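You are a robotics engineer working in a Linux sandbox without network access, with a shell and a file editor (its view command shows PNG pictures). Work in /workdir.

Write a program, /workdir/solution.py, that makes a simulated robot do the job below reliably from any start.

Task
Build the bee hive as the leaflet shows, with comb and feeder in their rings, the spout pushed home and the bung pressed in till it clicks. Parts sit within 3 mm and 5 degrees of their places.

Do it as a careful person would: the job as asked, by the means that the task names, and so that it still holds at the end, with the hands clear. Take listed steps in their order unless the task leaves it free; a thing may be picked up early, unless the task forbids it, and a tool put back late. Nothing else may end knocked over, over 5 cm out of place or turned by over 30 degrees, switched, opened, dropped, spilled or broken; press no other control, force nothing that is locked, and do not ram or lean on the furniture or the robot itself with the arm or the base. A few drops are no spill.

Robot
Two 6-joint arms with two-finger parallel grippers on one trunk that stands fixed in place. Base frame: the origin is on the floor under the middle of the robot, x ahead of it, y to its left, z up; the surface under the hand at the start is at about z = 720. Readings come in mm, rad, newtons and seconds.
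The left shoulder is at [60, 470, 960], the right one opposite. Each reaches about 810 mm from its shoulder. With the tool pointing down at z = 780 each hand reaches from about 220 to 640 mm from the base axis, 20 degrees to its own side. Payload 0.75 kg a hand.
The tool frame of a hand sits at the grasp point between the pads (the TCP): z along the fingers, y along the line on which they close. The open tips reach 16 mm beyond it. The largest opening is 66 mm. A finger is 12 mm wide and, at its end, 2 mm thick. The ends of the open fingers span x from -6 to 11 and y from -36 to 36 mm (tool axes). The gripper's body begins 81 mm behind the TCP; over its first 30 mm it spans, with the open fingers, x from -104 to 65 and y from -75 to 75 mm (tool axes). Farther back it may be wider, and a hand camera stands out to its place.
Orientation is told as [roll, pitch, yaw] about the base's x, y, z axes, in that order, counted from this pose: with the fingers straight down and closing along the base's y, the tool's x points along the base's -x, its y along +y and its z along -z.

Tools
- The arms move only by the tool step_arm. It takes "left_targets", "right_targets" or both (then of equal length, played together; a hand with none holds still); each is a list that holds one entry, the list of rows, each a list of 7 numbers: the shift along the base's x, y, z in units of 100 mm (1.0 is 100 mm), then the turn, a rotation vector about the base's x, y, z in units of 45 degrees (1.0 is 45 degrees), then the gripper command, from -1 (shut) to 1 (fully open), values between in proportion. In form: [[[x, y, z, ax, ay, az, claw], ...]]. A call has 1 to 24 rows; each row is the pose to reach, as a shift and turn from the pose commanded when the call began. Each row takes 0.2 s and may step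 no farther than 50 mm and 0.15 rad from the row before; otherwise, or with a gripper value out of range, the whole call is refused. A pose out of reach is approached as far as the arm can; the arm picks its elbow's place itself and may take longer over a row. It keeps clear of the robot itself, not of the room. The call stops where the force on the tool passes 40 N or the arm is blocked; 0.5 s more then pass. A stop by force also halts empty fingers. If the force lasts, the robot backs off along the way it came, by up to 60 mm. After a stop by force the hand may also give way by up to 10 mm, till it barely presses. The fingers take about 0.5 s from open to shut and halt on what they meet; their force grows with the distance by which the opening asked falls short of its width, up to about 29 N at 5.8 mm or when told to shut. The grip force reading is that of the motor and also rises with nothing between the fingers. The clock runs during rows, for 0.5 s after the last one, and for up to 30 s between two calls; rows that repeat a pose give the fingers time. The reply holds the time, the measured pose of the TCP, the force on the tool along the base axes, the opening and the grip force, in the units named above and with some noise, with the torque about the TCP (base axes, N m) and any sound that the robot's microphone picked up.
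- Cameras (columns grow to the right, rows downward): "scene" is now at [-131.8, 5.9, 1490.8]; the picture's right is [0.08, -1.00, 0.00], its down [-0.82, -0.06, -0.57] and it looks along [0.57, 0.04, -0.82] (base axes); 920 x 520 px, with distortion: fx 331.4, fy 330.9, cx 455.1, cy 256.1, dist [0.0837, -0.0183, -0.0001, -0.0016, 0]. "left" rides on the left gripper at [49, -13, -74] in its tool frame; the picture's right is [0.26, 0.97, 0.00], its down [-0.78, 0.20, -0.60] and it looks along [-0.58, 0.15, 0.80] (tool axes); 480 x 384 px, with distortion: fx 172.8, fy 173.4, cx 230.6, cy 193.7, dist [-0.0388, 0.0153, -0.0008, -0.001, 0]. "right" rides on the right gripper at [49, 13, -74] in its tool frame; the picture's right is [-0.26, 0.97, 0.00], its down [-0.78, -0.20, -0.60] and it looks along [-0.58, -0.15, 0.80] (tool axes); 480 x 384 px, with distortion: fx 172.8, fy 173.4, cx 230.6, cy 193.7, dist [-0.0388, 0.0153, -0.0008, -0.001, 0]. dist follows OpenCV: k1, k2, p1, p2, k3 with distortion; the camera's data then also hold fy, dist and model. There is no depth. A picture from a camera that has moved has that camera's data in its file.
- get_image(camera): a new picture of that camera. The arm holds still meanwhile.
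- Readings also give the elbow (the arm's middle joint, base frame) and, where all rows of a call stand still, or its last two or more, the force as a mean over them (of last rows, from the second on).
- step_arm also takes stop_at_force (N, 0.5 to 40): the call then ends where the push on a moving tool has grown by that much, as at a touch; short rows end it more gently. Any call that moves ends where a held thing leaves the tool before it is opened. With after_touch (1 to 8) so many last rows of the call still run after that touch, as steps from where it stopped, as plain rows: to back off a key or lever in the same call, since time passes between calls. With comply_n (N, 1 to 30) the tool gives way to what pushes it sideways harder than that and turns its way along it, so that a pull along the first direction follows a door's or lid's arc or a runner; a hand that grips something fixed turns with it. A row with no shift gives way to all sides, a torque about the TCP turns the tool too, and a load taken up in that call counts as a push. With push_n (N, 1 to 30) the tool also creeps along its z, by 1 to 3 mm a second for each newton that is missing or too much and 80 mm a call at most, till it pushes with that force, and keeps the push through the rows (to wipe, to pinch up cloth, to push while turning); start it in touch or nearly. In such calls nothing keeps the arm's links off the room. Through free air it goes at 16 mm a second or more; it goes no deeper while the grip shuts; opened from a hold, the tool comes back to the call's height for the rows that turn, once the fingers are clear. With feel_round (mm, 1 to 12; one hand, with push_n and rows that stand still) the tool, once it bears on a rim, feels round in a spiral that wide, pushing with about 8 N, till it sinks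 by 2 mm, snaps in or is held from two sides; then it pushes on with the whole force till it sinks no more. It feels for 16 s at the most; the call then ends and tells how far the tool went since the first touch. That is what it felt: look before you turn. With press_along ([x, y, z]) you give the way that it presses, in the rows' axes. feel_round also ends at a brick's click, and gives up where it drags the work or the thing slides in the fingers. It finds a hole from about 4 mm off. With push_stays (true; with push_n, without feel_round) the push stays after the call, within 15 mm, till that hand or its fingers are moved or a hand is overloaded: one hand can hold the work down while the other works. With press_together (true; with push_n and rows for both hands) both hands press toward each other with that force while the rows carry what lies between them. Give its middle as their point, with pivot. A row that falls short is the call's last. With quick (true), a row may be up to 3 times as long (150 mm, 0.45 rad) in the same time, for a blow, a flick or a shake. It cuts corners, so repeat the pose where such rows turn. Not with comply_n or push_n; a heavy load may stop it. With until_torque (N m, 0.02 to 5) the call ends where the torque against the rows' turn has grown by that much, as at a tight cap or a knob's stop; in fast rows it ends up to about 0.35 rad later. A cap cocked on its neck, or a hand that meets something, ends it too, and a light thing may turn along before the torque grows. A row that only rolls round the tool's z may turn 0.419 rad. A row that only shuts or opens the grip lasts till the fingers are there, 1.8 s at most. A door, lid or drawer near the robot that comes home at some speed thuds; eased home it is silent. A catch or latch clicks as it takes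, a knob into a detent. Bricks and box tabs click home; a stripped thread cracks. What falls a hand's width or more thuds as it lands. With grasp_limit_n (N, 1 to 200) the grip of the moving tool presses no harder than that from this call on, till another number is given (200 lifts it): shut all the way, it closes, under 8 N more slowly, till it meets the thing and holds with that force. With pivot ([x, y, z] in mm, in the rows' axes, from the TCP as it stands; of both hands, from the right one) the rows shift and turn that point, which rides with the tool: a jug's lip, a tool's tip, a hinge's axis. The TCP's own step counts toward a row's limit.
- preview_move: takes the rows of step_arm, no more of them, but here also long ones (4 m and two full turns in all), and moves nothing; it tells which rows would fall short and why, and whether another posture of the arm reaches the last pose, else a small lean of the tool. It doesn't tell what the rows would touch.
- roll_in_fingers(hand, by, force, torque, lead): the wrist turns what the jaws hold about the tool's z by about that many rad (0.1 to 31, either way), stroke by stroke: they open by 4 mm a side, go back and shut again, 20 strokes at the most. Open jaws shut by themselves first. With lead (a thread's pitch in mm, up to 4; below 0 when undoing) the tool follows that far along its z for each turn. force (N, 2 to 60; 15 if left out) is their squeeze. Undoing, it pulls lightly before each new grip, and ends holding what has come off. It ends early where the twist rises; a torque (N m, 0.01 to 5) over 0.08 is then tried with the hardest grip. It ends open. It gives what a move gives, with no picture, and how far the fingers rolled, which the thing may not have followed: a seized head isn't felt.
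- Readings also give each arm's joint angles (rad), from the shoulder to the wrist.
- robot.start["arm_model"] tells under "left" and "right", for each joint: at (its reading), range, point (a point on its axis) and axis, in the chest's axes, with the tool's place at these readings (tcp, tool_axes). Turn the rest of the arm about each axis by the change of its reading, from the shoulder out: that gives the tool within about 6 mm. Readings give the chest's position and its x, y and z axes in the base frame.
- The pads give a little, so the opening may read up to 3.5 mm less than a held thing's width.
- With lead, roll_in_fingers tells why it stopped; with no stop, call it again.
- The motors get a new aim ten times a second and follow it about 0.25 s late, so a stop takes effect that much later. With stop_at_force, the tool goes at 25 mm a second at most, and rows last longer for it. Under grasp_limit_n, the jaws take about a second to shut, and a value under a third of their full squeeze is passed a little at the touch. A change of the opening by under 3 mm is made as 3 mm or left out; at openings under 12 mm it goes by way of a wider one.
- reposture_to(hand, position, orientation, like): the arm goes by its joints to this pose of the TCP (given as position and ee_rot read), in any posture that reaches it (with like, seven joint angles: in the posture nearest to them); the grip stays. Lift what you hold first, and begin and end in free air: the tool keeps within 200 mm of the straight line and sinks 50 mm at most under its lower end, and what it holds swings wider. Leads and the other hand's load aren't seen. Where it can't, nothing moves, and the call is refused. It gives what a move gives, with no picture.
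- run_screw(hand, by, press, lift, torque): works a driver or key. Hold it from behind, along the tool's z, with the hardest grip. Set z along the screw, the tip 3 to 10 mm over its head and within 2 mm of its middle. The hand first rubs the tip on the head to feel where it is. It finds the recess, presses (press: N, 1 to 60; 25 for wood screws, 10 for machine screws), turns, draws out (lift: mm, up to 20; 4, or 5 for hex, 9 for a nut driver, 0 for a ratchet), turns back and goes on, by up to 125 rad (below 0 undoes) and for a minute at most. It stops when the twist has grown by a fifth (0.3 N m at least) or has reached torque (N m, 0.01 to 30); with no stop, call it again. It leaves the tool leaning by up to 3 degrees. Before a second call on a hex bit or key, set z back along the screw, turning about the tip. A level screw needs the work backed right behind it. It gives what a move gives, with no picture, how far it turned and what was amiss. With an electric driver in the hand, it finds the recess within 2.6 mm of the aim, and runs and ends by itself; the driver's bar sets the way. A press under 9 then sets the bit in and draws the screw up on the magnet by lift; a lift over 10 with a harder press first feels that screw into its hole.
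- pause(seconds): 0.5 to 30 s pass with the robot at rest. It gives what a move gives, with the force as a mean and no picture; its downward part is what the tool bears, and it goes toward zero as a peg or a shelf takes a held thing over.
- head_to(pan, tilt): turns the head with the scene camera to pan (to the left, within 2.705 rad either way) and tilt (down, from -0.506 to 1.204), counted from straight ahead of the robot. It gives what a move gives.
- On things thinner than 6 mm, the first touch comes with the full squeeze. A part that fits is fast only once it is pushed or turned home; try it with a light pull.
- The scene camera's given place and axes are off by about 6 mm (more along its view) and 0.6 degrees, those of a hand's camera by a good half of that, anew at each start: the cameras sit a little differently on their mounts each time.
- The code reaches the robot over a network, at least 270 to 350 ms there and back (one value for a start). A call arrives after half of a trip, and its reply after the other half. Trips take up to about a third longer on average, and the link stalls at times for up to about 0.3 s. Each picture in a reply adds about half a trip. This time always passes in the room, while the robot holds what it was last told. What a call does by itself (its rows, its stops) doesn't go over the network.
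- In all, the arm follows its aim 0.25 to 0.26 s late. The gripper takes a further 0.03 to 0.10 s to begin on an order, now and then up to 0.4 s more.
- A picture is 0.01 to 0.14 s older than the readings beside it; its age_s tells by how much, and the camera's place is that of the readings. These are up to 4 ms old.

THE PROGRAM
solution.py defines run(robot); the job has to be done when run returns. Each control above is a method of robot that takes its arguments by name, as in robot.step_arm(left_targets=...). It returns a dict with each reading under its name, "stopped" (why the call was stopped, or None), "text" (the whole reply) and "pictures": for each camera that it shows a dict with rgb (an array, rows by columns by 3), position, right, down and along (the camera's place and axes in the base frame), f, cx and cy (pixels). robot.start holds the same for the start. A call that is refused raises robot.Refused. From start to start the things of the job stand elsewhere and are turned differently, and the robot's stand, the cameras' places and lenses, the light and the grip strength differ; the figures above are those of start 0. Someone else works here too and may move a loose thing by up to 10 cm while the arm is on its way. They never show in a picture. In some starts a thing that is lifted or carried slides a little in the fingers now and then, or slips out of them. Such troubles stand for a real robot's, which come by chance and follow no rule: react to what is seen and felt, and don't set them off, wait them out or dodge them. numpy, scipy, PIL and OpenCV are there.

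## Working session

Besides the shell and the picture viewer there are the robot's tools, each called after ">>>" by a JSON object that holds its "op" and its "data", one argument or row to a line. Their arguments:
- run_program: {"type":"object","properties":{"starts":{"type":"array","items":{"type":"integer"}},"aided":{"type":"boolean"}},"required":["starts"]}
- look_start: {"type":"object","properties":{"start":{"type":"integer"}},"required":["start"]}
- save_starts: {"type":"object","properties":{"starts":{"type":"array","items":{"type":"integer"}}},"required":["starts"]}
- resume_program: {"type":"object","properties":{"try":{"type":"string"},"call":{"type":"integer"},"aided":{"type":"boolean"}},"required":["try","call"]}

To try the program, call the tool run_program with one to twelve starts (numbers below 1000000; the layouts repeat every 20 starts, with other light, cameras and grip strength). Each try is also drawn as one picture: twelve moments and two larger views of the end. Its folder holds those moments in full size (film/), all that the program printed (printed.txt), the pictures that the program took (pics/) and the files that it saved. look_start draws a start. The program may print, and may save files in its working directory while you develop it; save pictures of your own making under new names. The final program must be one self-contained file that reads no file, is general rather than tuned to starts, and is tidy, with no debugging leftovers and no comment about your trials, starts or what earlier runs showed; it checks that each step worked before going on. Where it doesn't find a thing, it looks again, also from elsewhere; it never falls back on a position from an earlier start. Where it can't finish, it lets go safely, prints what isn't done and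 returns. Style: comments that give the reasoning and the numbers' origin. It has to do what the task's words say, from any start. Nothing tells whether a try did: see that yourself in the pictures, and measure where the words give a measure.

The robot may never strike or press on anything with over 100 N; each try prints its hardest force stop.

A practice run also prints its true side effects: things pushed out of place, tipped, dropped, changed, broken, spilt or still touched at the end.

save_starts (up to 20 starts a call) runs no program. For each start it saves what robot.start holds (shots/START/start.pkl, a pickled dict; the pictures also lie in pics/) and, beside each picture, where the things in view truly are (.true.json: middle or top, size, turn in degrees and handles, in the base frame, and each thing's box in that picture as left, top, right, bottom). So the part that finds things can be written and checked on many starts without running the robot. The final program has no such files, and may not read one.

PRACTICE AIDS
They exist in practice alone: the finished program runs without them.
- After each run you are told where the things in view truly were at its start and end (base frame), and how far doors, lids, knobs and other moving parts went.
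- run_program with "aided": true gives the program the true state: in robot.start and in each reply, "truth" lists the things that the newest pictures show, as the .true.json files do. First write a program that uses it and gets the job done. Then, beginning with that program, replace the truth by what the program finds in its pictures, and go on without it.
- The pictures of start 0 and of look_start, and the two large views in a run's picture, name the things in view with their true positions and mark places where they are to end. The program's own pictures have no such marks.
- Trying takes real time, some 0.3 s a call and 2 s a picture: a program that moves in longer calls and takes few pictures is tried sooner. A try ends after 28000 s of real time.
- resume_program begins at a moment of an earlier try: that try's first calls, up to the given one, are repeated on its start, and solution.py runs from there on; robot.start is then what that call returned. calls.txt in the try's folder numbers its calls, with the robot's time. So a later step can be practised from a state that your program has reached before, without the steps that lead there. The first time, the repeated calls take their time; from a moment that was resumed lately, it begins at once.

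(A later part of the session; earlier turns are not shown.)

```bash
cd /workdir/dev; cat > k39.py <<'EOF'
"""true table and board tints for each saved start and camera"""
from lib import *
rows=[]
starts=sorted(int(d) for d in os.listdir('/workdir/shots'))
for s in starts:
    st,tp=shot(s); out=[]
    if not all(b in tp for b in BOARDS): print(s,'no boards'); continue
    w=world_of(st)
    for n,T in tp.items(): w.put(n,None,T,spread(1,1))
    S=Solids(w.groups()); Sb=Solids(w.groups(BOARDS))
    lo,hi=w.area()
    for cam in ('scene','left','right'):
        p=Picture(cam,st['pictures'][cam])
        log=np.log(cv2.GaussianBlur(p.rgb,(0,0),0.6)+10); tints=np.dstack([log[...,1]-log[...,0],log[...,2]-log[...,0],log.mean(2)])
        def med(P,S,room):
            P=P[(S.distance(P)>room)&~S.hide(P,p.told[:3,3])]
            uv=p.pixels(apply(inv(p.told),P)); u,v=uv[p.within(uv)].astype(int).T
            return np.median(tints[v,u],0) if len(u)>30 else np.full(3,np.nan)
        t=med(grid(np.arange(lo[0]+25,hi[0]-25,8),np.arange(lo[1]+40,hi[1]-40,8),[TABLE_Z]),S,20)
        b=med(np.vstack([apply(tp[b],grid(range(-135,136,9),range(-135,130,9),[8])) for b in BOARDS]),Sb,15)
        h,sa,br=p.shades(); cast=tints[0,0]-np.array([sa[0,0]*np.cos(h[0,0]*DEG),sa[0,0]*np.sin(h[0,0]*DEG),br[0,0]])
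        out.append(np.r_[t-TABLE_TINT,b-t,cast])
    rows.append((s,np.array(out)))
pickle.dump(rows,open('k39.pkl','wb'))
A=np.array([r for _,r in rows])
print(len(A))
for i,cam in enumerate(('scene','left','right')):
    print(cam); print(np.nanpercentile(A[:,i],[0,5,50,95,100],axis=0)); print('est-true',np.nanpercentile(A[:,i,6:]-A[:,i,:3],[0,5,50,95,100],axis=0).T)
print('left-scene',np.nanstd(A[:,1,:3]-A[:,0,:3],0),np.nanmean(A[:,1,:3]-A[:,0,:3],0))
for s,r in rows:
    e=r[:,6:]-r[:,:3]
    if np.nanmax(np.abs(e[:,1]))>0.15: print(s);print(r)
EOF
python3 k39.py
```

```text
231 no boards
256 no boards
260 no boards
274 no boards
289 no boards
115
scene
[[-0.17 -0.33 -0.25  0.17  0.44  0.06 -0.08 -0.15 -0.3 ]
 [-0.05 -0.1  -0.1   0.22  0.5   0.08 -0.04 -0.06 -0.11]
 [ 0.01  0.02  0.07  0.24  0.54  0.17  0.02  0.03  0.05]
 [ 0.05  0.12  0.27  0.27  0.6   0.27  0.06  0.12  0.23]
 [ 0.13  0.18  0.59  0.31  0.7   0.47  0.09  0.19  0.45]]
est-true [[-0.05 -0.    0.01  0.02  0.24]
 [-0.07 -0.02  0.01  0.03  0.51]
 [-0.14 -0.08 -0.03  0.04  0.16]]
left
[[-0.07 -0.08 -0.23  0.17  0.34 -0.13 -0.07 -0.1  -0.27]
 [-0.03 -0.   -0.1   0.18  0.37 -0.04 -0.03 -0.03 -0.13]
 [ 0.03  0.11  0.11  0.22  0.45  0.11  0.03  0.06  0.05]
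 [ 0.09  0.25  0.29  0.25  0.54  0.26  0.08  0.19  0.21]
 [ 0.14  0.29  0.37  0.27  0.61  0.37  0.14  0.25  0.27]]
est-true [[-0.04 -0.03 -0.    0.01  0.02]
 [-0.14 -0.1  -0.04  0.01  0.04]
 [-0.2  -0.13 -0.06  0.01  0.04]]
right
[[-0.05 -0.09 -0.29  0.16  0.37 -0.16 -0.05 -0.09 -0.3 ]
 [-0.04 -0.07 -0.13  0.19  0.43 -0.06 -0.03 -0.06 -0.14]
 [ 0.02  0.04  0.06  0.23  0.49  0.14  0.02  0.03  0.04]
 [ 0.06  0.15  0.28  0.26  0.57  0.27  0.06  0.14  0.23]
 [ 0.1   0.2   0.41  0.29  0.65  0.44  0.1   0.16  0.32]]
est-true [[-0.02 -0.01  0.    0.02  0.03]
 [-0.07 -0.05 -0.    0.02  0.03]
 [-0.12 -0.08 -0.04  0.05  0.15]]
left-scene [0.04 0.08 0.13] [0.02 0.1  0.03]
126
[[-0.17 -0.33  0.2   0.23  0.55  0.17  0.07  0.19  0.36]
 [ 0.03  0.08  0.19  0.2   0.41  0.09  0.03  0.05  0.15]
 [ 0.1   0.11  0.2   0.16  0.44 -0.16  0.1   0.12  0.16]]
```

```bash
cd /workdir/dev; cat > k40.py <<'EOF'
from lib import *
rows=dict(pickle.load(open('k39.pkl','rb')))
A=np.array(list(rows.values())); S=np.array(list(rows))
for i in range(3):
    o=np.argsort(A[:,i,1]); o=o[~np.isnan(A[o,i,1])]; print([(int(S[k]),A[k,i,:3].round(2).tolist()) for k in [*o[:4],*o[-3:]]])
E=[]
for s,r in rows.items():
    st,tp=shot(s); out=[]
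    for i,cam in enumerate(('scene','left','right')):
        p=Picture(cam,st['pictures'][cam])
        log=np.log(cv2.GaussianBlur(p.rgb,(0,0),0.6)+10); tints=np.dstack([log[...,1]-log[...,0],log[...,2]-log[...,0],log.mean(2)])
        uv=p.pixels(apply(inv(p.told),grid(range(300,720,10),range(-600,600,10),[TABLE_Z]))); u,v=uv[p.within(uv)].astype(int).T
        off=tints[v,u]-TABLE_TINT
        c0=np.median(off[off[:,1]<np.percentile(off[:,1],45)],0); cast=c0
        for _ in range(8):
            weight=np.exp(-0.5*(((off-cast)/(0.07,0.15,0.3))**2).sum(1)); cast=weight@off/weight.sum()
        out.append(np.r_[c0-r[i,:3],cast-r[i,:3],weight.mean(),len(u)])
    E.append(out)
E=np.array(E)
for i in range(3): print(np.nanpercentile(E[:,i],[0,5,50,95,100],axis=0))
EOF
python3 k40.py
cat > k41.py <<'EOF'
"""casts along a run"""
from lib import *
for run in sys.argv[1:]:
    R=Run(run); out={}
    for n,(e,f) in list(R.pics.items())[::2]:
        p=Picture(e['kw']['camera'],dict(e['pic'],rgb=cv2.imread(f)[:,:,::-1]))
        log=np.log(cv2.GaussianBlur(p.rgb,(0,0),0.6)+10); t=np.array([log[0,0,1]-log[0,0,0],log[0,0,2]-log[0,0,0],log[0,0].mean()])
        h,s,b=p.shades(); out.setdefault(p.camera,[]).append(t-np.array([s[0,0]*np.cos(h[0,0]*DEG),s[0,0]*np.sin(h[0,0]*DEG),b[0,0]]))
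    for c,v in out.items(): print(run,c,len(v),np.percentile(v,[0,25,50,75,100],axis=0).T.ravel())
EOF
python3 k41.py 030_start131 030_start115 028_start2
```

```text
[(126, [-0.17, -0.33, 0.2]), (14, [-0.08, -0.18, -0.25]), (15, [-0.04, -0.12, -0.07]), (225, [-0.06, -0.1, -0.1]), (271, [0.06, 0.15, 0.09]), (250, [0.09, 0.17, 0.0]), (275, [0.13, 0.18, 0.59])]
[(9, [-0.07, -0.08, -0.02]), (288, [-0.03, -0.03, 0.02]), (263, [-0.02, -0.02, -0.17]), (15, [-0.04, -0.02, 0.07]), (12, [0.14, 0.28, 0.18]), (271, [0.1, 0.29, 0.2]), (266, [0.1, 0.29, 0.27])]
[(237, [-0.05, -0.09, 0.03]), (286, [-0.03, -0.08, -0.04]), (200, [-0.04, -0.08, 0.41]), (263, [-0.04, -0.08, -0.14]), (291, [0.09, 0.16, 0.16]), (250, [0.07, 0.17, 0.01]), (281, [0.06, 0.2, 0.15])]
[[  -0.07   -0.09   -0.19   -0.05   -0.07   -0.13    0.15 5040.  ]
 [  -0.02   -0.05   -0.16   -0.     -0.02   -0.08    0.2  5040.  ]
 [  -0.     -0.03   -0.06    0.01    0.01   -0.03    0.29 5040.  ]
 [   0.01    0.     -0.01    0.02    0.03    0.04    0.34 5040.  ]
 [   0.02    0.03    0.01    0.03    0.05    0.09    0.36 5040.  ]]
[[  -0.03   -0.11   -0.27   -0.04   -0.13   -0.2     0.14 3131.  ]
 [  -0.02   -0.09   -0.2    -0.02   -0.1    -0.12    0.16 3369.2 ]
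 [   0.     -0.02   -0.09   -0.     -0.04   -0.06    0.19 3975.  ]
 [   0.02    0.04   -0.01    0.01    0.01    0.02    0.22 4327.3 ]
 [   0.03    0.06    0.02    0.02    0.04    0.04    0.24 4522.  ]]
[[  -0.03   -0.08   -0.2    -0.02   -0.07   -0.12    0.12 2211.  ]
 [  -0.02   -0.06   -0.12   -0.01   -0.05   -0.08    0.14 2510.7 ]
 [   0.     -0.01   -0.04    0.     -0.     -0.04    0.21 3385.  ]
 [   0.02    0.02    0.02    0.01    0.02    0.06    0.25 4113.3 ]
 [   0.05    0.06    0.07    0.03    0.03    0.16    0.26 4429.  ]]
030_start131 left 40 [-0.1   0.    0.01  0.03  0.13  0.01  0.05  0.06  0.08  0.21 -0.32 -0.09 -0.01  0.03  0.29]
030_start131 scene 9 [ 0.    0.    0.    0.01  0.01  0.04  0.04  0.04  0.05  0.06 -0.09 -0.09 -0.09 -0.07 -0.06]
030_start131 right 32 [-0.07 -0.05 -0.04 -0.03  0.1  -0.11 -0.06 -0.04 -0.02  0.22 -0.16 -0.08 -0.04  0.    0.16]
030_start115 left 33 [-0.08  0.02  0.03  0.04  0.08  0.03  0.04  0.06  0.07  0.19 -0.1  -0.01  0.04  0.11  0.27]
030_start115 scene 6 [ 0.    0.    0.    0.01  0.01 -0.03 -0.03 -0.02 -0.02 -0.02 -0.05 -0.05 -0.05 -0.04 -0.03]
030_start115 right 40 [-0.04  0.01  0.03  0.06  0.15 -0.05 -0.    0.03  0.08  0.22 -0.23 -0.05  0.01  0.08  0.19]Traceback (most recent call last):
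  File "/workdir/dev/k41.py", line 4, in <module>
    R=Run(run); out={}
  File "/workdir/dev/lib.py", line 37, in __init__
    s.dir=sorted(glob.glob(f'/workdir/runs/{run}*'))[0]; s.log=pickle.load(open(s.dir+'/log.pkl','rb'))
          ~~~~~~~~~~~~~~~~~~~~~~~~~~~~~~~~~~~~~~~~~~^^^
IndexError: list index out of range
```

```bash
cd /workdir/dev; cat ed.py; cat mk.py; cat mock.sh; python3 - <<'EOF'
from lib import *
ims=[]
for s in (231,256,260,274,289,275):
    st,tp=shot(s); print(s,list(tp),st.get('head pan, tilt'))
    ims.append(cv2.resize(np.asarray(st['pictures']['scene']['rgb'])[:,:,::-1].astype(np.uint8),(690,390)))
cv2.imwrite('v.png',np.vstack([np.hstack(ims[i:i+2]) for i in (0,2,4)]))
EOF
```

```text
def sub(f,a,b,n=1):
    p='/workdir/'+(f if '/' in f else 'src/'+f); s=open(p).read(); assert s.count(a)>=1 and (n==0 or s.count(a)==n),(f,s.count(a),a[:60]); open(p,'w').write(s.replace(a,b))
def span(f,a,b,new):
    p='/workdir/'+(f if '/' in f else 'src/'+f); s=open(p).read(); i=s.index(a); j=s.index(b,i) if b else len(s); open(p,'w').write(s[:i]+new+s[j:])
"""mk.py [last step] [run first-step] [exp.py]: builds solution.py with the dev wrapper"""
import sys,glob,pickle,base64,zlib
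src=''.join(open(f).read() for f in sorted(glob.glob('/workdir/src/[a-z]_*.py')))
exp=open('/workdir/dev/'+sys.argv.pop()).read() if sys.argv[-1].endswith('.py') and len(sys.argv)>1 else ''
last=int(sys.argv[1]) if len(sys.argv)>1 else 99; first=0; state=''; call=0
if len(sys.argv)>2:
    first=int(sys.argv[3]); d=glob.glob(f'/workdir/runs/{sys.argv[2]}*')[0]
    e=[e for e in pickle.load(open(d+'/log.pkl','rb')) if e['kind']=='state' and e['step']==first][0]
    state=base64.b64encode(zlib.compress(e['state'])).decode(); call=e['n']; print('resume',d.split('/')[-1],'call',call)
open('/workdir/solution.py','w').write(src+exp+f'\nLAST={last}; FIRST={first}; CALL0={call}; STATE={state!r}\n'+open('/workdir/dev/wrap.py').read())
export OMP_NUM_THREADS=1 OPENBLAS_NUM_THREADS=1; python3 mock.py 0 1 2 3 4 5 6 7 8 9 > o1 2>&1 & sleep 1; python3 mock.py 10 11 12 13 14 15 16 17 18 19 > o2 2>&1; wait; cat o1 o2
231 ['floor', 'comb', 'blue frame', 'spout', 'green frame', 'first yellow frame', 'second yellow frame', 'feeder', 'lid', 'bung', 'first board'] [0.101, 1.038]
256 ['floor', 'comb', 'blue frame', 'spout', 'green frame', 'first yellow frame', 'second yellow frame', 'feeder', 'lid', 'bung', 'second board'] [0.171, 0.836]
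260 ['floor', 'comb', 'blue frame', 'spout', 'green frame', 'first yellow frame', 'second yellow frame', 'feeder', 'lid', 'bung', 'second board'] [0.229, 0.744]
274 ['floor', 'comb', 'blue frame', 'spout', 'green frame', 'first yellow frame', 'second yellow frame', 'feeder', 'lid', 'bung', 'second board'] [0.068, 0.883]
289 ['floor', 'comb', 'blue frame', 'spout', 'green frame', 'first yellow frame', 'second yellow frame', 'feeder', 'lid', 'bung', 'second board'] [0.096, 0.956]
275 ['floor', 'comb', 'blue frame', 'spout', 'green frame', 'first yellow frame', 'second yellow frame', 'feeder', 'lid', 'bung', 'second board', 'first board'] [0.265, 0.937]
```

View /workdir/dev/v.png

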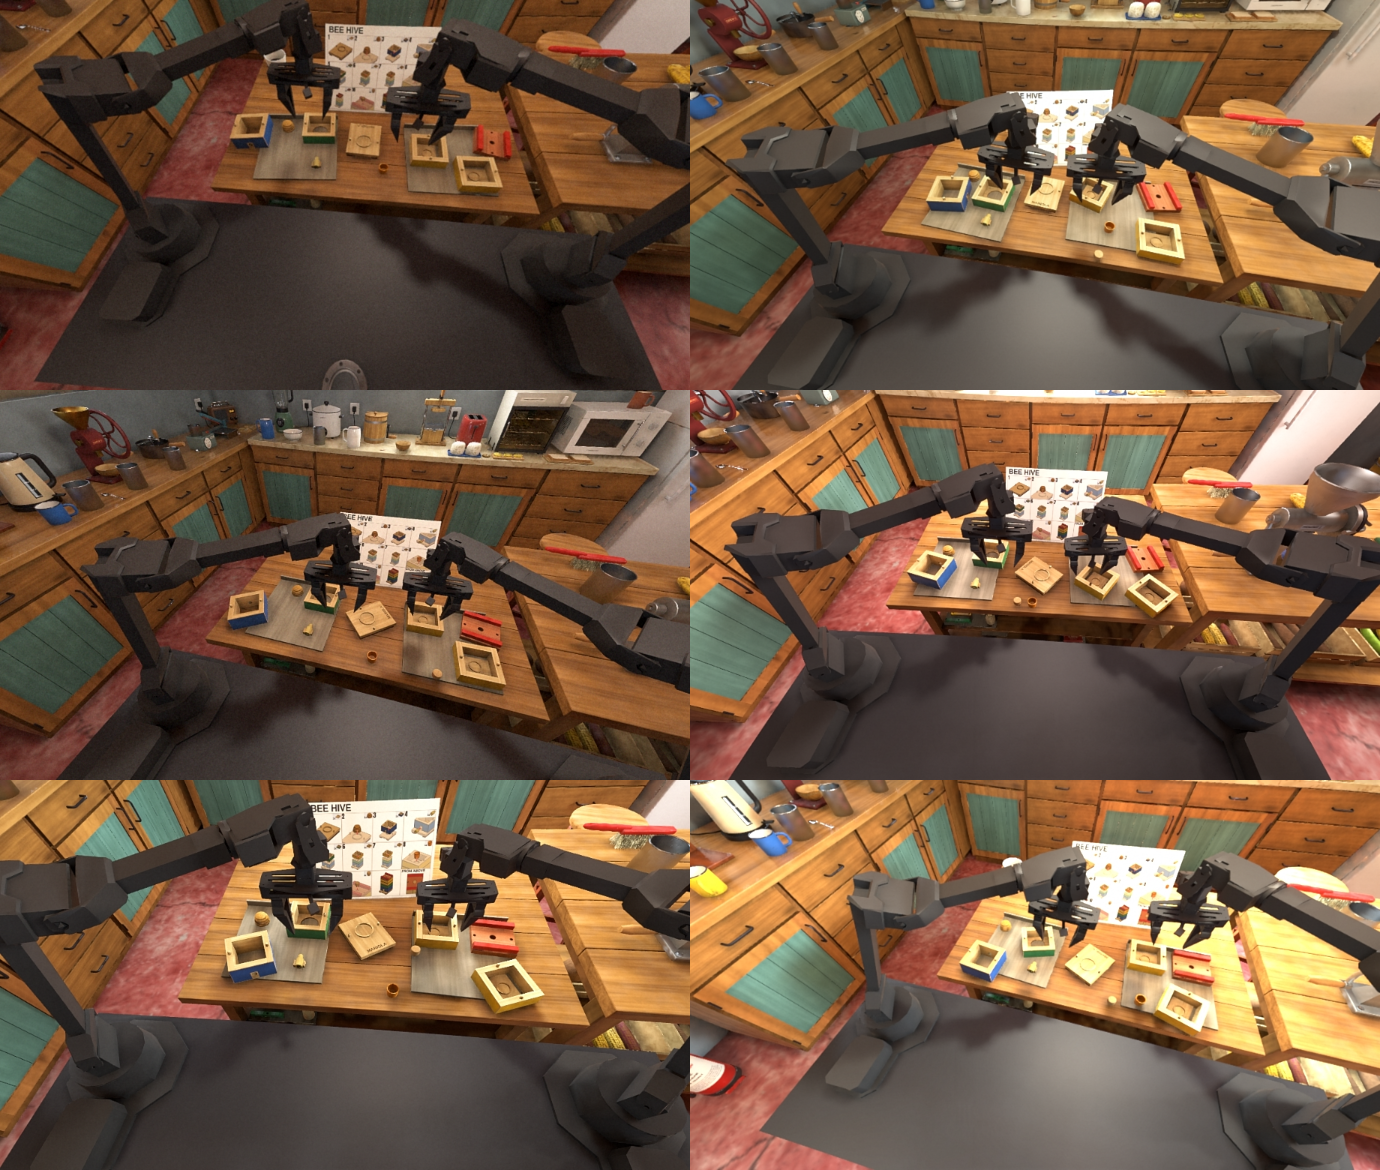

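```bash
cd /workdir/dev; cat > t.py <<'EOF'
from ed import *
span('c_vision.py','    def shades(self):','    def prepare(self):','''    def balance(self, guess):
        """Finds the cast, by which the table's tint is off. Gives hue, saturation and brightness without it.

        The cast is the commonest offset near the guess. A view of the whole table
        needs no guess: beside the grey boards the table makes up its redder half.
        """
        log = np.log(cv2.GaussianBlur(self.rgb, (0, 0), 0.6) + 10)
        tints = np.dstack([log[..., 1] - log[..., 0], log[..., 2] - log[..., 0], log.mean(2)])
        table = grid(range(300, 720, 10), range(-600, 600, 10), [TABLE_Z])
        uv = self.pixels(apply(inv(self.told), table))
        u, v = uv[self.within(uv)].astype(int).T
        offsets = tints[v, u] - TABLE_TINT
        if guess is None:
            guess = np.median(offsets[offsets[:, 1] <= np.median(offsets[:, 1])], 0)
        self.cast = guess
        for _ in range(8):
            weight = np.exp(-0.5 * (((offsets - self.cast) / (0.07, 0.15, 0.3)) ** 2).sum(1))
            self.cast = guess + weight @ (offsets - guess) / (weight.sum() + 5)
        a, b, brightness = np.moveaxis(tints - np.float32(self.cast), 2, 0)
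        return np.degrees(np.arctan2(b, a)), np.hypot(a, b), brightness

''')
sub('c_vision.py','    def prepare(self):','    def prepare(self, cast):')
sub('c_vision.py','shades = self.shades()','shades = self.balance(cast)')
sub('c_vision.py','        self.maps = None\n','        self.maps = self.cast = None\n')
sub('f_rig.py','''        picture.prepare()
''','''        picture.prepare(self.casts.get(camera))
        self.casts.setdefault(camera, picture.cast)
''')
sub('f_rig.py','''        self.shunned = []       # the arms' postures at the setbacks of the present step
''','''        self.casts = {}         # each camera's colour cast in its first picture, which shows the whole table
        self.shunned = []       # the arms' postures at the setbacks of the present step
''')
sub('g_job.py','''        if not all(board in self.world.local for board in BOARDS):
            raise Setback('the two boards are not to be seen')
''','''        for name in BOARDS:
            if name not in self.world.local and not any(self.look_for(view, name) for view in self.wide_views()):
                raise Setback(f'the {name} is not to be seen')
''')
sub('dev/lib.py','''rgb=cv2.imread(f)[:,:,::-1])); p.prepare(); return p''','''rgb=cv2.imread(f)[:,:,::-1])); n0=min(k for k,(e2,_) in s.pics.items() if e2['kw']['camera']==p.camera); p.prepare(None if n==n0 else s.pic(n0).cast); return p''')
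sub('dev/lib.py',"j.shunned=[]; return j","j.shunned=[]; j.__dict__.setdefault('casts',{}); return j")
EOF
python3 t.py; grep -n "prepare\|shades" *.py | grep -v "^built" | grep "mock\|wrap\|drops\|rq\|t3"; cat > k42.py <<'EOF'
"""overview on saved starts: which parts are found"""
from lib import *
class Fake(Job):
    def __init__(s,st):
        s.world=world_of(st); s.st=st; s.built=[]; s.inspected=set(); s.source={}; s.fallen=set()
    def park(s,side): pass
    def picture(s,cam):
        p=Picture(cam,s.st['pictures'][cam]); p.prepare(None); return p
starts=[int(a) for a in sys.argv[1:]]
for s in starts:
    st,tp=shot(s); j=Fake(st); j.overview(); w=j.world; bad=[]
    for n,T in tp.items():
        same=[m for m in w.parts() if m.split()[-1]==n.split()[-1] and ('yellow' in m)==('yellow' in n) and (m==n or 'yellow' in n or 'board' in n)]
        d=min([norm(apply(w.pose(m),SHAPES[m].centre)-apply(T,SHAPES[n].centre)) for m in same],default=np.nan)
        if not d<30:
            w.put('x' if 0 else n,None,T,spread(1,1)) if n not in w.local else None
            share=w.sight(j.picture('scene'),n).edges(inv(w.pose('scene camera'))@T)[1]
            bad.append((n,round(d) if d==d else None,round(share,2)))
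    print(s,bad,flush=True)
EOF
export OMP_NUM_THREADS=1 OPENBLAS_NUM_THREADS=1; time python3 k42.py 126 275 14 250 266
```

```text
126 [('bung', 352, np.float64(1.0))]
275 [('floor', None, np.float64(1.0)), ('comb', None, np.float64(1.0)), ('blue frame', None, np.float64(1.0)), ('spout', 737, np.float64(1.0)), ('second yellow frame', 240, np.float64(1.0)), ('bung', 234, np.float64(1.0))]
14 []
250 []
266 [('spout', 561, np.float64(1.0))]
real	0m42.547s
user	0m42.058s
sys	0m0.476s
```

```bash
cd /workdir/dev; python3 - <<'EOF'
from lib import *
rows=dict(pickle.load(open('k39.pkl','rb')))
A=np.array(list(rows.values())); S=np.array(list(rows))
for i in range(3):
    o=np.argsort(A[:,i,8]); print([(int(S[k]),A[k,i,6:].round(2).tolist()) for k in [*o[:3],*o[-6:]]])
st,tp=shot(275); ims=[]
p=Picture('scene',st['pictures']['scene']); p.prepare(None); print(p.cast)
sh=p.balance(None)
for n,T in tp.items():
    s=SHAPES[n]; eye=(inv(T)@p.told)[:3,3]; P=s.spots[:,:3]
    ok=((unit(eye-P)*s.spots[:,3:]).sum(1)>0.3)&~s.body.hide(P,eye)
    for c in np.unique(s.spot_colours):
        k=ok&(s.spot_colours==c)
        if k.any():
            u,v=np.round(p.pixels(apply(inv(p.told)@T,P[k]))).astype(int).T
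            print(n,list(COLOURS)[c],np.median(p.rgb[v,u],0),[round(float(np.median(x[v,u])),2) for x in sh],COLOURS[list(COLOURS)[c]][0])
im=cv2.resize(p.rgb[80:330,260:760,::-1].astype(np.uint8),None,fx=2.4,fy=2.4,interpolation=cv2.INTER_CUBIC)
h=np.hstack([np.asarray(st['pictures'][c]['rgb'])[:,:,::-1] for c in SIDES]).astype(np.uint8)
cv2.imwrite('v.png',np.vstack([im,cv2.resize(h,(1200,480))]))
EOF
```

```text
[(14, [-0.06, -0.15, -0.3]), (265, [0.02, 0.0, -0.18]), (223, [0.03, 0.03, -0.16]), (205, [0.07, 0.1, 0.26]), (295, [0.02, 0.03, 0.27]), (294, [0.02, 0.05, 0.28]), (208, [-0.03, -0.04, 0.34]), (126, [0.07, 0.19, 0.36]), (275, [0.08, 0.11, 0.45])]
[(225, [0.02, 0.07, -0.27]), (8, [-0.03, -0.03, -0.22]), (263, [-0.02, -0.03, -0.18]), (276, [0.07, 0.11, 0.22]), (230, [0.05, 0.13, 0.24]), (294, [0.01, 0.06, 0.24]), (223, [0.04, 0.1, 0.25]), (205, [0.07, 0.13, 0.27]), (210, [0.04, 0.1, 0.27])]
[(234, [-0.01, -0.01, -0.3]), (225, [0.0, -0.0, -0.26]), (19, [0.02, 0.05, -0.23]), (298, [0.04, 0.04, 0.23]), (271, [0.05, 0.14, 0.24]), (204, [0.05, 0.09, 0.26]), (295, [0.05, 0.07, 0.27]), (200, [-0.03, -0.08, 0.31]), (215, [0.03, 0.08, 0.32])]
[0.08 0.11 0.46]
floor wood [255. 255. 177.] [-100.93, 0.47, 5.0] (-111, 0.78, 5.1)
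comb wax [210.  172.5 100.5] [-112.01, 0.96, 4.69] (-109.7, 1.18, 4.5)
blue frame wood [216. 190. 116.] [-105.69, 0.48, 4.67] (-111, 0.78, 5.1)
blue frame blue [ 99. 109.  87.] [67.91, 0.69, 4.35] (68, 0.7, 4.05)
spout straw [224.  187.5 140. ] [-107.73, 0.58, 4.81] (-106.7, 0.85, 4.7)
green frame wood [230.5 206.  144.5] [-106.15, 0.44, 4.8] (-111, 0.78, 5.1)
green frame green [122.  139.5  94.5] [-76.09, 0.47, 4.33] (-28, 0.43, 3.8)
first yellow frame wood [241.5 219.5 133.5] [-106.95, 0.69, 4.85] (-111, 0.78, 5.1)
first yellow frame yellow [174.5 128.5  57.5] [-108.72, 1.27, 4.29] (-103.8, 1.77, 4.1)
second yellow frame wood [255.  254.5 213.5] [-109.96, 0.33, 5.02] (-111, 0.78, 5.1)
second yellow frame yellow [152.   99.   26.5] [-108.88, 1.64, 3.95] (-103.8, 1.77, 4.1)
feeder orange [134.5  87.   51.5] [-111.58, 1.27, 4.1] (-111, 2.1, 3.9)
lid red [190.5  48.5  21. ] [-125.12, 2.2, 3.91] (-128.8, 1.87, 4.53)
lid pink [251.  185.  125.5] [-115.68, 0.85, 4.79] (-119.3, 1.21, 4.78)
bung cork [156.  98.  53.] [-113.66, 1.12, 4.17] (-113.2, 0.92, 4.65)
second board grey [240. 177. 127.] [-111.59, 0.65, 4.74] (-114.5, 0.5, 4.75)
first board grey [232. 201. 144.] [-112.75, 0.57, 4.8] (-114.5, 0.5, 4.75)
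```

View /workdir/dev/v.png

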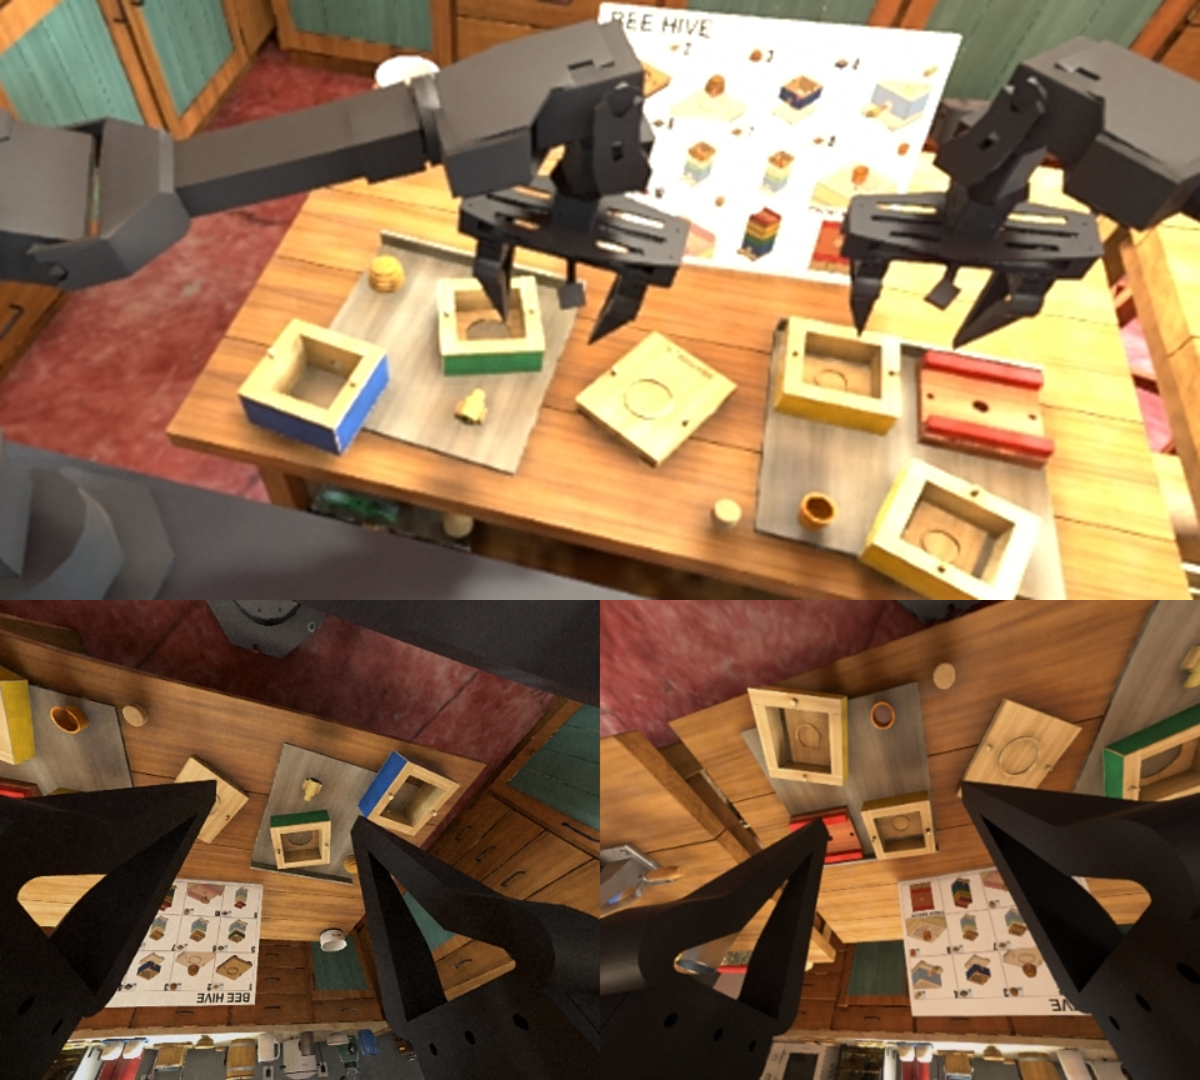

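```bash
cd /workdir/dev; cat > t.py <<'EOF'
from ed import *
sub('c_vision.py','''        for mean, scatter in COLOURS.values():
            off = sum(((shade - m) / s) ** 2 for shade, m, s in zip(shades, mean, scatter))
''','''        # Where the red is burnt out, hue and saturation tell little.
        trust = np.where(cv2.blur(self.rgb[..., 0], (2, 2)) > 245, 0.25, 1).astype(np.float32)
        for mean, scatter in COLOURS.values():
            hue, saturation, brightness = (((shade - m) / s) ** 2 for shade, m, s in zip(shades, mean, scatter))
            off = trust ** 2 * (hue + saturation) + brightness
''')
sub('c_vision.py','cv2.blur(self.rgb[..., 0], (2, 2)) > 245','self.rgb[..., 0] > 245')
EOF
python3 t.py; export OMP_NUM_THREADS=1 OPENBLAS_NUM_THREADS=1; python3 -c "import lib"; (python3 k42.py 275 $(seq 200 248) > o1 2>&1 & sleep 2; python3 k42.py 126 $(seq 249 298) > o2 2>&1; wait); cat o1 o2 | grep -v '\[\]' | sed 's/np.float64//g'
```

```text
275 [('spout', 737, (1.0))]
208 [('spout', 764, (1.0))]
212 [('comb', None, (0.49))]
215 [('spout', None, (1.0))]
218 [('spout', None, (1.0))]
227 [('comb', None, (0.45))]
231 [('bung', None, (0.12))]
232 [('comb', None, (0.0))]
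233 [('comb', None, (0.0)), ('spout', None, (1.0)), ('green frame', None, (0.18)), ('first yellow frame', 31, (0.75)), ('second yellow frame', 39, (0.79)), ('feeder', 31, (1.0)), ('lid', 35, (0.52)), ('first board', 43, (0.39))]
237 [('comb', None, (0.29))]
240 [('spout', None, (1.0)), ('first yellow frame', 219, (0.0))]
243 [('spout', None, (1.0))]
252 [('comb', None, (0.01))]
259 [('spout', None, (1.0))]
266 [('spout', 646, (1.0))]
267 [('spout', None, (1.0))]
272 [('comb', None, (0.59))]
274 [('floor', 31, (1.0)), ('comb', 34, (0.46)), ('spout', 94, (1.0)), ('green frame', 31, (0.29)), ('second yellow frame', 33, (1.0)), ('lid', 37, (0.8))]
275 [('spout', 737, (1.0))]
278 [('spout', None, (1.0))]
279 [('spout', None, (1.0))]
280 [('floor', 41, (1.0)), ('comb', 51, (1.0)), ('blue frame', 46, (1.0)), ('spout', 37, (1.0)), ('green frame', 45, (0.7)), ('first yellow frame', 43, (0.62)), ('second yellow frame', 35, (0.68)), ('feeder', 31, (1.0)), ('lid', 43, (0.73)), ('bung', 33, (1.0)), ('second board', 30, (0.78)), ('first board', 34, (0.84))]
287 [('spout', None, (1.0))]
289 [('spout', 363, (1.0))]
290 [('spout', None, (1.0))]
292 [('comb', None, (0.16))]
293 [('comb', None, (0.02)), ('spout', None, (1.0))]
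298 [('comb', None, (0.27))]
```

```bash
cd /workdir/dev; cat k32.py k37.py n.sh sb.sh; ./sb.sh 030_start114 8; ./sb.sh 030_start116 8;  ./sb.sh 030_start112 8
```

```text
from lib import *
for a in sys.argv[1:]:
    run,step=a.split(':'); step=int(step); j=job_at(run,step,-1); name=list(SEATS)[step-3]; w=j.world; here=T=w.pose(name)
    print(a,name,T[:3,3],'axis',T[:3,2],'hive',w.pose('floor')[:3,3],heading(w.pose('floor')[:3,0])); res=[]
    for side in SIDES:
        ob=j.obstacles(side,[name,*SIDES]); itself=Solids([(here,SHAPES[name].solids)])
        for G in grasps(name):
            U=here@G
            if from_above(U):
                take=[inverse(side,U@shift(0,0,-b)) for b in (0,25,55)]; c=j.strain(side,take); o=min(66,width_of(name,G)+12)
                pts,ex=hand_points(o); d=ob.distance(apply(U,pts))-ex
                res.append((d.min(),side,U[:3,2],c,pts[d.argmin()],c<np.inf and j.clearance(side,take,ob,o),abs(G[2,1])>.7))
    for r in sorted(res,key=first,reverse=True)[:3]: print('  ',*[np.round(1.0*x,2) if not isinstance(x,str) else x for x in r])
    for r in sorted([r for r in res if r[3]<np.inf],key=first,reverse=True)[:3]: print('  reach',*[np.round(1.0*x,2) if not isinstance(x,str) else x for x in r])
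from lib import *
for a in sys.argv[1:]:
    run,step=a.split(':'); step=int(step); j=job_at(run,step,-1); name=list(SEATS)[step-3]; w=j.world
    if name not in w.local: print(a,'unknown'); continue
    T=w.pose(name); print(a,name,T[:3,3],'axis',T[:3,2],'in green',(inv(w.pose('green frame'))@T@shift(*SHAPES[name].centre))[:3,3])
    t=time.time(); p=j.plan(name,grasps(name)); print('  any',p and (round(p.cost,1),p.side,p.opening,(T@p.grasp)[:3,2]),round(time.time()-t))
    goal=j.seat(name); p=j.plan(name,grasps(name),alike(name,goal),BEFORE[name]*Z); print('  direct',p and (round(p.cost,1),p.side,p.opening),round(time.time()-t))
#!/bin/bash
# n.sh RUN [a b] [all]: notes without the successful tracks
f=$(ls -d /workdir/runs/$1*)/notes.txt
if [ "$4" = all ]; then grep -v " scene " $f; else grep -v "track scene" $f | grep -v "track.* ok " | grep -v "settle.*True" | grep -v "FAIL met 0.00"; fi | awk -F'[][]' -v a=${2:-0} -v b=${3:-9999} '$2>=a && $2<=b' | sed 's/ r \[0. 0. 0.\] \[0. 0. 0.\]//' | cut -c1-150
#!/bin/bash
# sb.sh RUNGLOB: setbacks, without repeats
for d in /workdir/runs/$1*; do echo "$(basename $d): $(grep -E 'SETBACK|STOPPED|CRASH|INJECT' $d/notes.txt | grep -vE 'not reach so far|no room for the|injected' | sed 's/SETBACK //; s/; the commanded.*//' | uniq | head -${2:-14} | cut -c1-90 | tr '\n' ';')"; done
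030_start114: [42] INJECT feeder 8;[60] INJECT bung 6;[127] INJECT comb 10;[214] INJECT spout 5;[321] INJECT first yellow frame 7;[451] no way to bring the feeder to its place;[512] no way to bring the feeder to its place;[574] no way to bring the feeder to its place;
030_start116: [61] INJECT comb 7;[146] INJECT spout 8;[156] no way to bring the spout to its place;[160] no way to bring the spout to its place;[164] no way to bring the spout to its place;[168] no way to bring the spout to its place;[172] no way to bring the spout to its place;
030_start112: [43] INJECT feeder 7;[92] INJECT comb 7;[140] the comb is nowhere to be seen;[172] the comb is nowhere to be seen;[202] the comb is nowhere to be seen;[238] the comb is nowhere to be seen;[280] the comb is nowhere to be seen;
```

```bash
cd /workdir/dev; export OMP_NUM_THREADS=1; ./n.sh 030_start114 380 460 | head -50; python3 k37.py 030_start114:9; ./n.sh 030_start116 140 160 | head -20; python3 k37.py 030_start116:5;  python3 k32.py 030_start116:5
```

```text
[382] === step 9 ('feeder',) t=924 cpu=120
[384]   search left feeder [(0.24, [520.0, 193.0, 739.0], 0), (0.2, [495.0, 201.0, 739.0], 0)]
[384]   track left feeder FAIL met 0.27 sc 0.23 sh 1.00 chi -1
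[384]   track left feeder FAIL met 0.24 sc 0.23 sh 1.00 chi -1
[386]   search scene feeder [(0.32, [523.0, 196.0, 739.0], 0), (0.25, [522.0, 192.0, 739.0], 0)]
[388]   search left feeder [(0.45, [506.0, 193.0, 752.0], -1), (0.45, [506.0, 192.0, 752.0], -1)]
[388]   track left feeder FAIL met 0.28 sc 0.41 sh 1.00 chi -1
[388]   track left feeder FAIL met 0.27 sc 0.42 sh 1.00 chi -1
[390]   search left feeder [(0.57, [509.0, 193.0, 752.0], -1), (0.56, [509.0, 192.0, 752.0], -1)]
[390]   track left feeder FAIL met 0.26 sc 0.47 sh 1.00 chi -1
[390]   miss feeder [ -46.9 -159.  -144.4] 179.90
[390] plan feeder left 1.23 G [-1. -3.  2.] z [-0. -0.  1.] goal [509. 193. 753.]
[390] plan feeder left 1.23 G [-1. -3.  2.] z [-0. -0.  1.] goal [509. 193. 753.]
[390] plan feeder left 1.23 G [-1. -3.  2.] z [-0. -0.  1.] goal [509. 193. 753.]
[390] plan feeder left 1.23 G [-1. -3.  2.] z [-0. -0.  1.] goal [509. 193. 753.]
[390] plan feeder left 2.40 G [-5.  8.  7.] z [ 0.35 -0.61  0.71] goal [627. 121. 748.]
[390] plan feeder left 1.20 G [-3.  1.  2.] z [-0.  0.  1.] goal [552. 211. 756.]
[390] plan feeder left 2.18 G [-5.  8.  7.] z [ 0.35 -0.61  0.71] goal [612. 226. 756.]
[390] plan feeder left 1.20 G [-3.  1.  2.] z [-0.  0.  1.] goal [567. 271. 756.]
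[395] grip left (0, 200) 31.60 30.70
[401] grip left (45.1,) 44.80 0.10
[404] plan feeder left 1.09 G [-3.  1.  2.] z [-0.  0.  1.] goal [565. 269. 755.]
[404] plan feeder left 1.09 G [-3.  1.  2.] z [-0.  0.  1.] goal [565. 269. 755.]
[404] plan feeder left 1.09 G [-3.  1.  2.] z [-0.  0.  1.] goal [565. 269. 755.]
[404] plan feeder left 1.09 G [-3.  1.  2.] z [-0.  0.  1.] goal [565. 269. 755.]
[404] plan feeder left 2.22 G [3. 5. 2.] z [-0.35 -0.61  0.71] goal [627. 121. 748.]
[404] plan feeder left 1.07 G [-2. -2.  2.] z [-0. -0.  1.] goal [552. 211. 756.]
[404] plan feeder left 1.91 G [5. 8. 7.] z [-0.35 -0.61  0.71] goal [612. 226. 756.]
[404] plan feeder left 1.07 G [-2. -2.  2.] z [-0. -0.  1.] goal [567. 271. 756.]
[411] grip left (0, 200) 31.30 30.70
[417] grip left (44.8,) 45.10 0.10
[420] plan feeder left 1.05 G [-1. -3.  2.] z [-0. -0.  1.] goal [568. 270. 755.]
[420] plan feeder left 1.05 G [-1. -3.  2.] z [-0. -0.  1.] goal [568. 270. 755.]
[420] plan feeder left 1.05 G [-1. -3.  2.] z [-0. -0.  1.] goal [568. 270. 755.]
[420] plan feeder left 1.05 G [-1. -3.  2.] z [-0. -0.  1.] goal [568. 270. 755.]
[420] plan feeder left 2.26 G [-1.  5.  2.] z [ 0.12 -0.7   0.71] goal [627. 121. 748.]
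[420] plan feeder left 1.03 G [-1. -3.  2.] z [-0. -0.  1.] goal [552. 211. 756.]
[420] plan feeder left 1.97 G [-5.  8.  7.] z [ 0.35 -0.61  0.71] goal [612. 226. 756.]
[420] plan feeder left 1.03 G [-1. -3.  2.] z [-0. -0.  1.] goal [567. 271. 756.]
[427]   settle left False [0.4 1.  0.3]
[428] grip left (0, 200) 29.70 31.20
[434] grip left (43.2,) 42.90 0.10
[437] plan feeder left 1.01 G [ 1. -3.  2.] z [ 0. -0.  1.] goal [567. 271. 755.]
[437] plan feeder left 1.01 G [ 1. -3.  2.] z [ 0. -0.  1.] goal [567. 271. 755.]
[437] plan feeder left 1.01 G [ 1. -3.  2.] z [ 0. -0.  1.] goal [567. 271. 755.]
[437] plan feeder left 1.01 G [ 1. -3.  2.] z [ 0. -0.  1.] goal [567. 271. 755.]
[437] plan feeder left 2.35 G [-5.  2.  2.] z [ 0.66 -0.24  0.71] goal [627. 121. 748.]
[437] plan feeder left 1.01 G [ 1. -3.  2.] z [ 0. -0.  1.] goal [552. 211. 756.]
[437] plan feeder left 2.05 G [-9.  3.  7.] z [ 0.66 -0.24  0.71] goal [612. 226. 756.]
[437] plan feeder left 1.01 G [ 1. -3.  2.] z [ 0. -0.  1.] goal [567. 271. 756.]
030_start114:9 feeder [563.89 273.24 755.51] axis [ 0.02  0.   -1.  ] in green [222.32 137.86 -64.94]
  any (np.float64(1.0), 'left', 53, array([ 0.02,  0.  , -1.  ])) 0
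  direct None 0
[141] grip left (0, 200) 20.20 32.60
[144]   track right floor FAIL met 0.36 sc 0.09 sh 0.26 chi -1
[146] INJECT spout 8
[146] SETBACK the left arm injected drop
[147]   to_go spout [ 0.5 -0.5 36.2]
[148] grip left (14.0,) 14.00 0.00
[152] === step 5 ('spout',) t=385 cpu=53
[154]   search left spout [(0.46, [339.0, 146.0, 735.0], 0), (0.45, [322.0, 135.0, 768.0], -1)]
[156]   search left spout [(0.44, [337.0, 144.0, 735.0], 0), (0.38, [339.0, 141.0, 735.0], 0)]
[156]   track left spout FAIL met 0.32 sc 0.38 sh 1.00 chi -1
[156]   track left spout FAIL met 0.29 sc 0.05 sh 0.70 chi -1
[156]   miss spout [-38.6 -12.2  50.9] 77.13
[156] SETBACK no way to bring the spout to its place
[158]   search scene spout [(0.23, [294.0, 123.0, 735.0], 0), (0.13, [619.0, 255.0, 735.0], 0)]
[158] === step 5 ('spout',) t=416 cpu=72
[160]   miss spout [-38.5 -12.5  51.8] 78.07
[160] SETBACK no way to bring the spout to its place
030_start116:5 spout [339.14 143.36 731.05] axis [-0.85 -0.53  0.  ] in green [-153.62  161.5     2.9 ]
  any None 1
  direct None 1
030_start116:5 spout [339.14 143.36 731.05] axis [-0.85 -0.53  0.  ] hive [416.4   81.54 721.1 ] -135.70185017913553
   0.35 left [ 0.34 -0.54 -0.77] inf [ 10. -28.  10.] 0.0 1.0
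   0.35 left [ 0.34 -0.54 -0.77] inf [-4. 28. 10.] 0.0 1.0
   0.35 right [ 0.34 -0.54 -0.77] inf [ 10. -28.  10.] 0.0 1.0
  reach -2.3 left [-0. -0. -1.] 0.0 [-8.75 28.   -5.  ] -2.3 1.0
  reach -2.46 left [ 0.05 -0.07 -1.  ] 0.0 [-6.1 28.   3. ] -2.46 1.0
  reach -2.83 left [ 0.14 -0.22 -0.97] 0.26 [-6.1 28.   3. ] -2.83 1.0
```

```bash
cd /workdir/dev; export OMP_NUM_THREADS=1; cat > k43.py <<'EOF'
from lib import *
for a in sys.argv[1:]:
    run,step=a.split(':'); step=int(step); j=job_at(run,step,-1); name=list(SEATS)[step-3]; w=j.world; here=w.pose(name)
    g=inv(w.pose('green frame'))@here; print(a,'centre in green',apply(g,SHAPES[name].centre),'axis',g[:3,2],'x',g[:3,0])
    fam={}
    F=w.footprint(name)
    for dz in (0,4,8,12):
      for y in (-12,-6,0,6,12):
        fam['level',dz,y]=[(inv(here)@F@grasp((0,y,23+dz),az+d,lean),w_) for az in (90,270) for d in (-20,-10,0,10,20) for lean in range(-40,41,10) for w_ in [38]]
        fam['slant',dz,y]=[(shift(4+dz,0,16)@turn(Y,90)@grasp((0,y,0),az,lean),32) for az in (90,270) for lean in range(-40,41,10)]
    for z,wd in ((28,36),(20,44),(12,48),(4,50)):
      for up in (0,4,8):
        fam['side',z,up]=[(shift(up,0,z)@turn(Y,90)@grasp(0*Z,az,lean),wd) for az in (0,180) for lean in range(-50,51,10)]
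    out=[]
    for key,ways in fam.items():
        best=-99
        for side in SIDES:
            ob=j.obstacles(side,[name,*SIDES]); itself=Solids([(here,SHAPES[name].solids)])
            for G,wd in ways:
                U=here@G
                if not from_above(U): continue
                pts,ex=hand_points(wd+10)
                d=(ob.distance(apply(U,pts))-ex).min()
                if d>best:
                    take=[inverse(side,U@shift(0,0,-b)) for b in (0,25,55)]
                    if j.strain(side,take)<np.inf: best=max(best,min(j.clearance(side,take,ob,wd+10),j.clearance(side,take[:1],itself,wd+10)+4))
        out.append((round(best,1),key))
    print(sorted(out,reverse=True)[:10])
EOF
python3 k43.py 030_start120:3 030_start129:3 030_start117:3 029_start100:3 2>&1 | sed 's/np.float64//g'
```

```text
030_start120:3 centre in green [  3.5  -13.29  23.49] axis [ 0.14 -0.93 -0.35] x [ 0.04 -0.35  0.94]
[((4.0), ('side', 4, 8)), ((3.7), ('side', 28, 8)), ((3.0), ('side', 12, 8)), ((2.9), ('level', 12, -12)), ((2.7), ('level', 12, -6)), ((2.6), ('side', 28, 4)), ((2.4), ('side', 4, 4)), ((2.4), ('level', 12, 0)), ((2.3), ('side', 20, 8)), ((1.7), ('side', 20, 4))]
030_start129:3 centre in green [14.07  7.22 23.63] axis [ 0.77 -0.55 -0.33] x [ 0.27 -0.18  0.94]
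[((9.6), ('level', 12, 12)), ((7.4), ('level', 8, 12)), ((6.2), ('level', 12, 6)), ((6.0), ('level', 8, 6)), ((5.3), ('level', 12, 0)), ((4.5), ('level', 4, 12)), ((4.3), ('level', 8, 0)), ((4.1), ('level', 4, 0)), ((4.0), ('level', 0, 12)), ((3.2), ('level', 12, -6))]
030_start117:3 centre in green [ 0.15 13.73 24.49] axis [ 0.21 -0.86 -0.46] x [ 0.19 -0.42  0.89]
[((6.5), ('level', 12, 12)), ((6.1), ('level', 12, 6)), ((6.0), ('level', 8, 6)), ((5.2), ('level', 12, 0)), ((5.2), ('level', 8, 12)), ((4.3), ('level', 8, 0)), ((4.1), ('side', 4, 8)), ((4.0), ('side', 20, 8)), ((3.9), ('level', 4, 6)), ((3.5), ('side', 4, 4))]
029_start100:3 centre in green [ 8.12 -2.15 23.16] axis [ 0.14 -0.94 -0.32] x [ 0.04 -0.31  0.95]
[((9.1), ('level', 12, -6)), ((9.0), ('level', 12, 0)), ((8.7), ('level', 12, -12)), ((8.3), ('level', 12, 6)), ((8.1), ('level', 8, -12)), ((7.8), ('level', 8, 0)), ((7.7), ('level', 8, -6)), ((7.3), ('level', 12, 12)), ((7.0), ('level', 8, 6)), ((6.5), ('level', 4, 0))]
```

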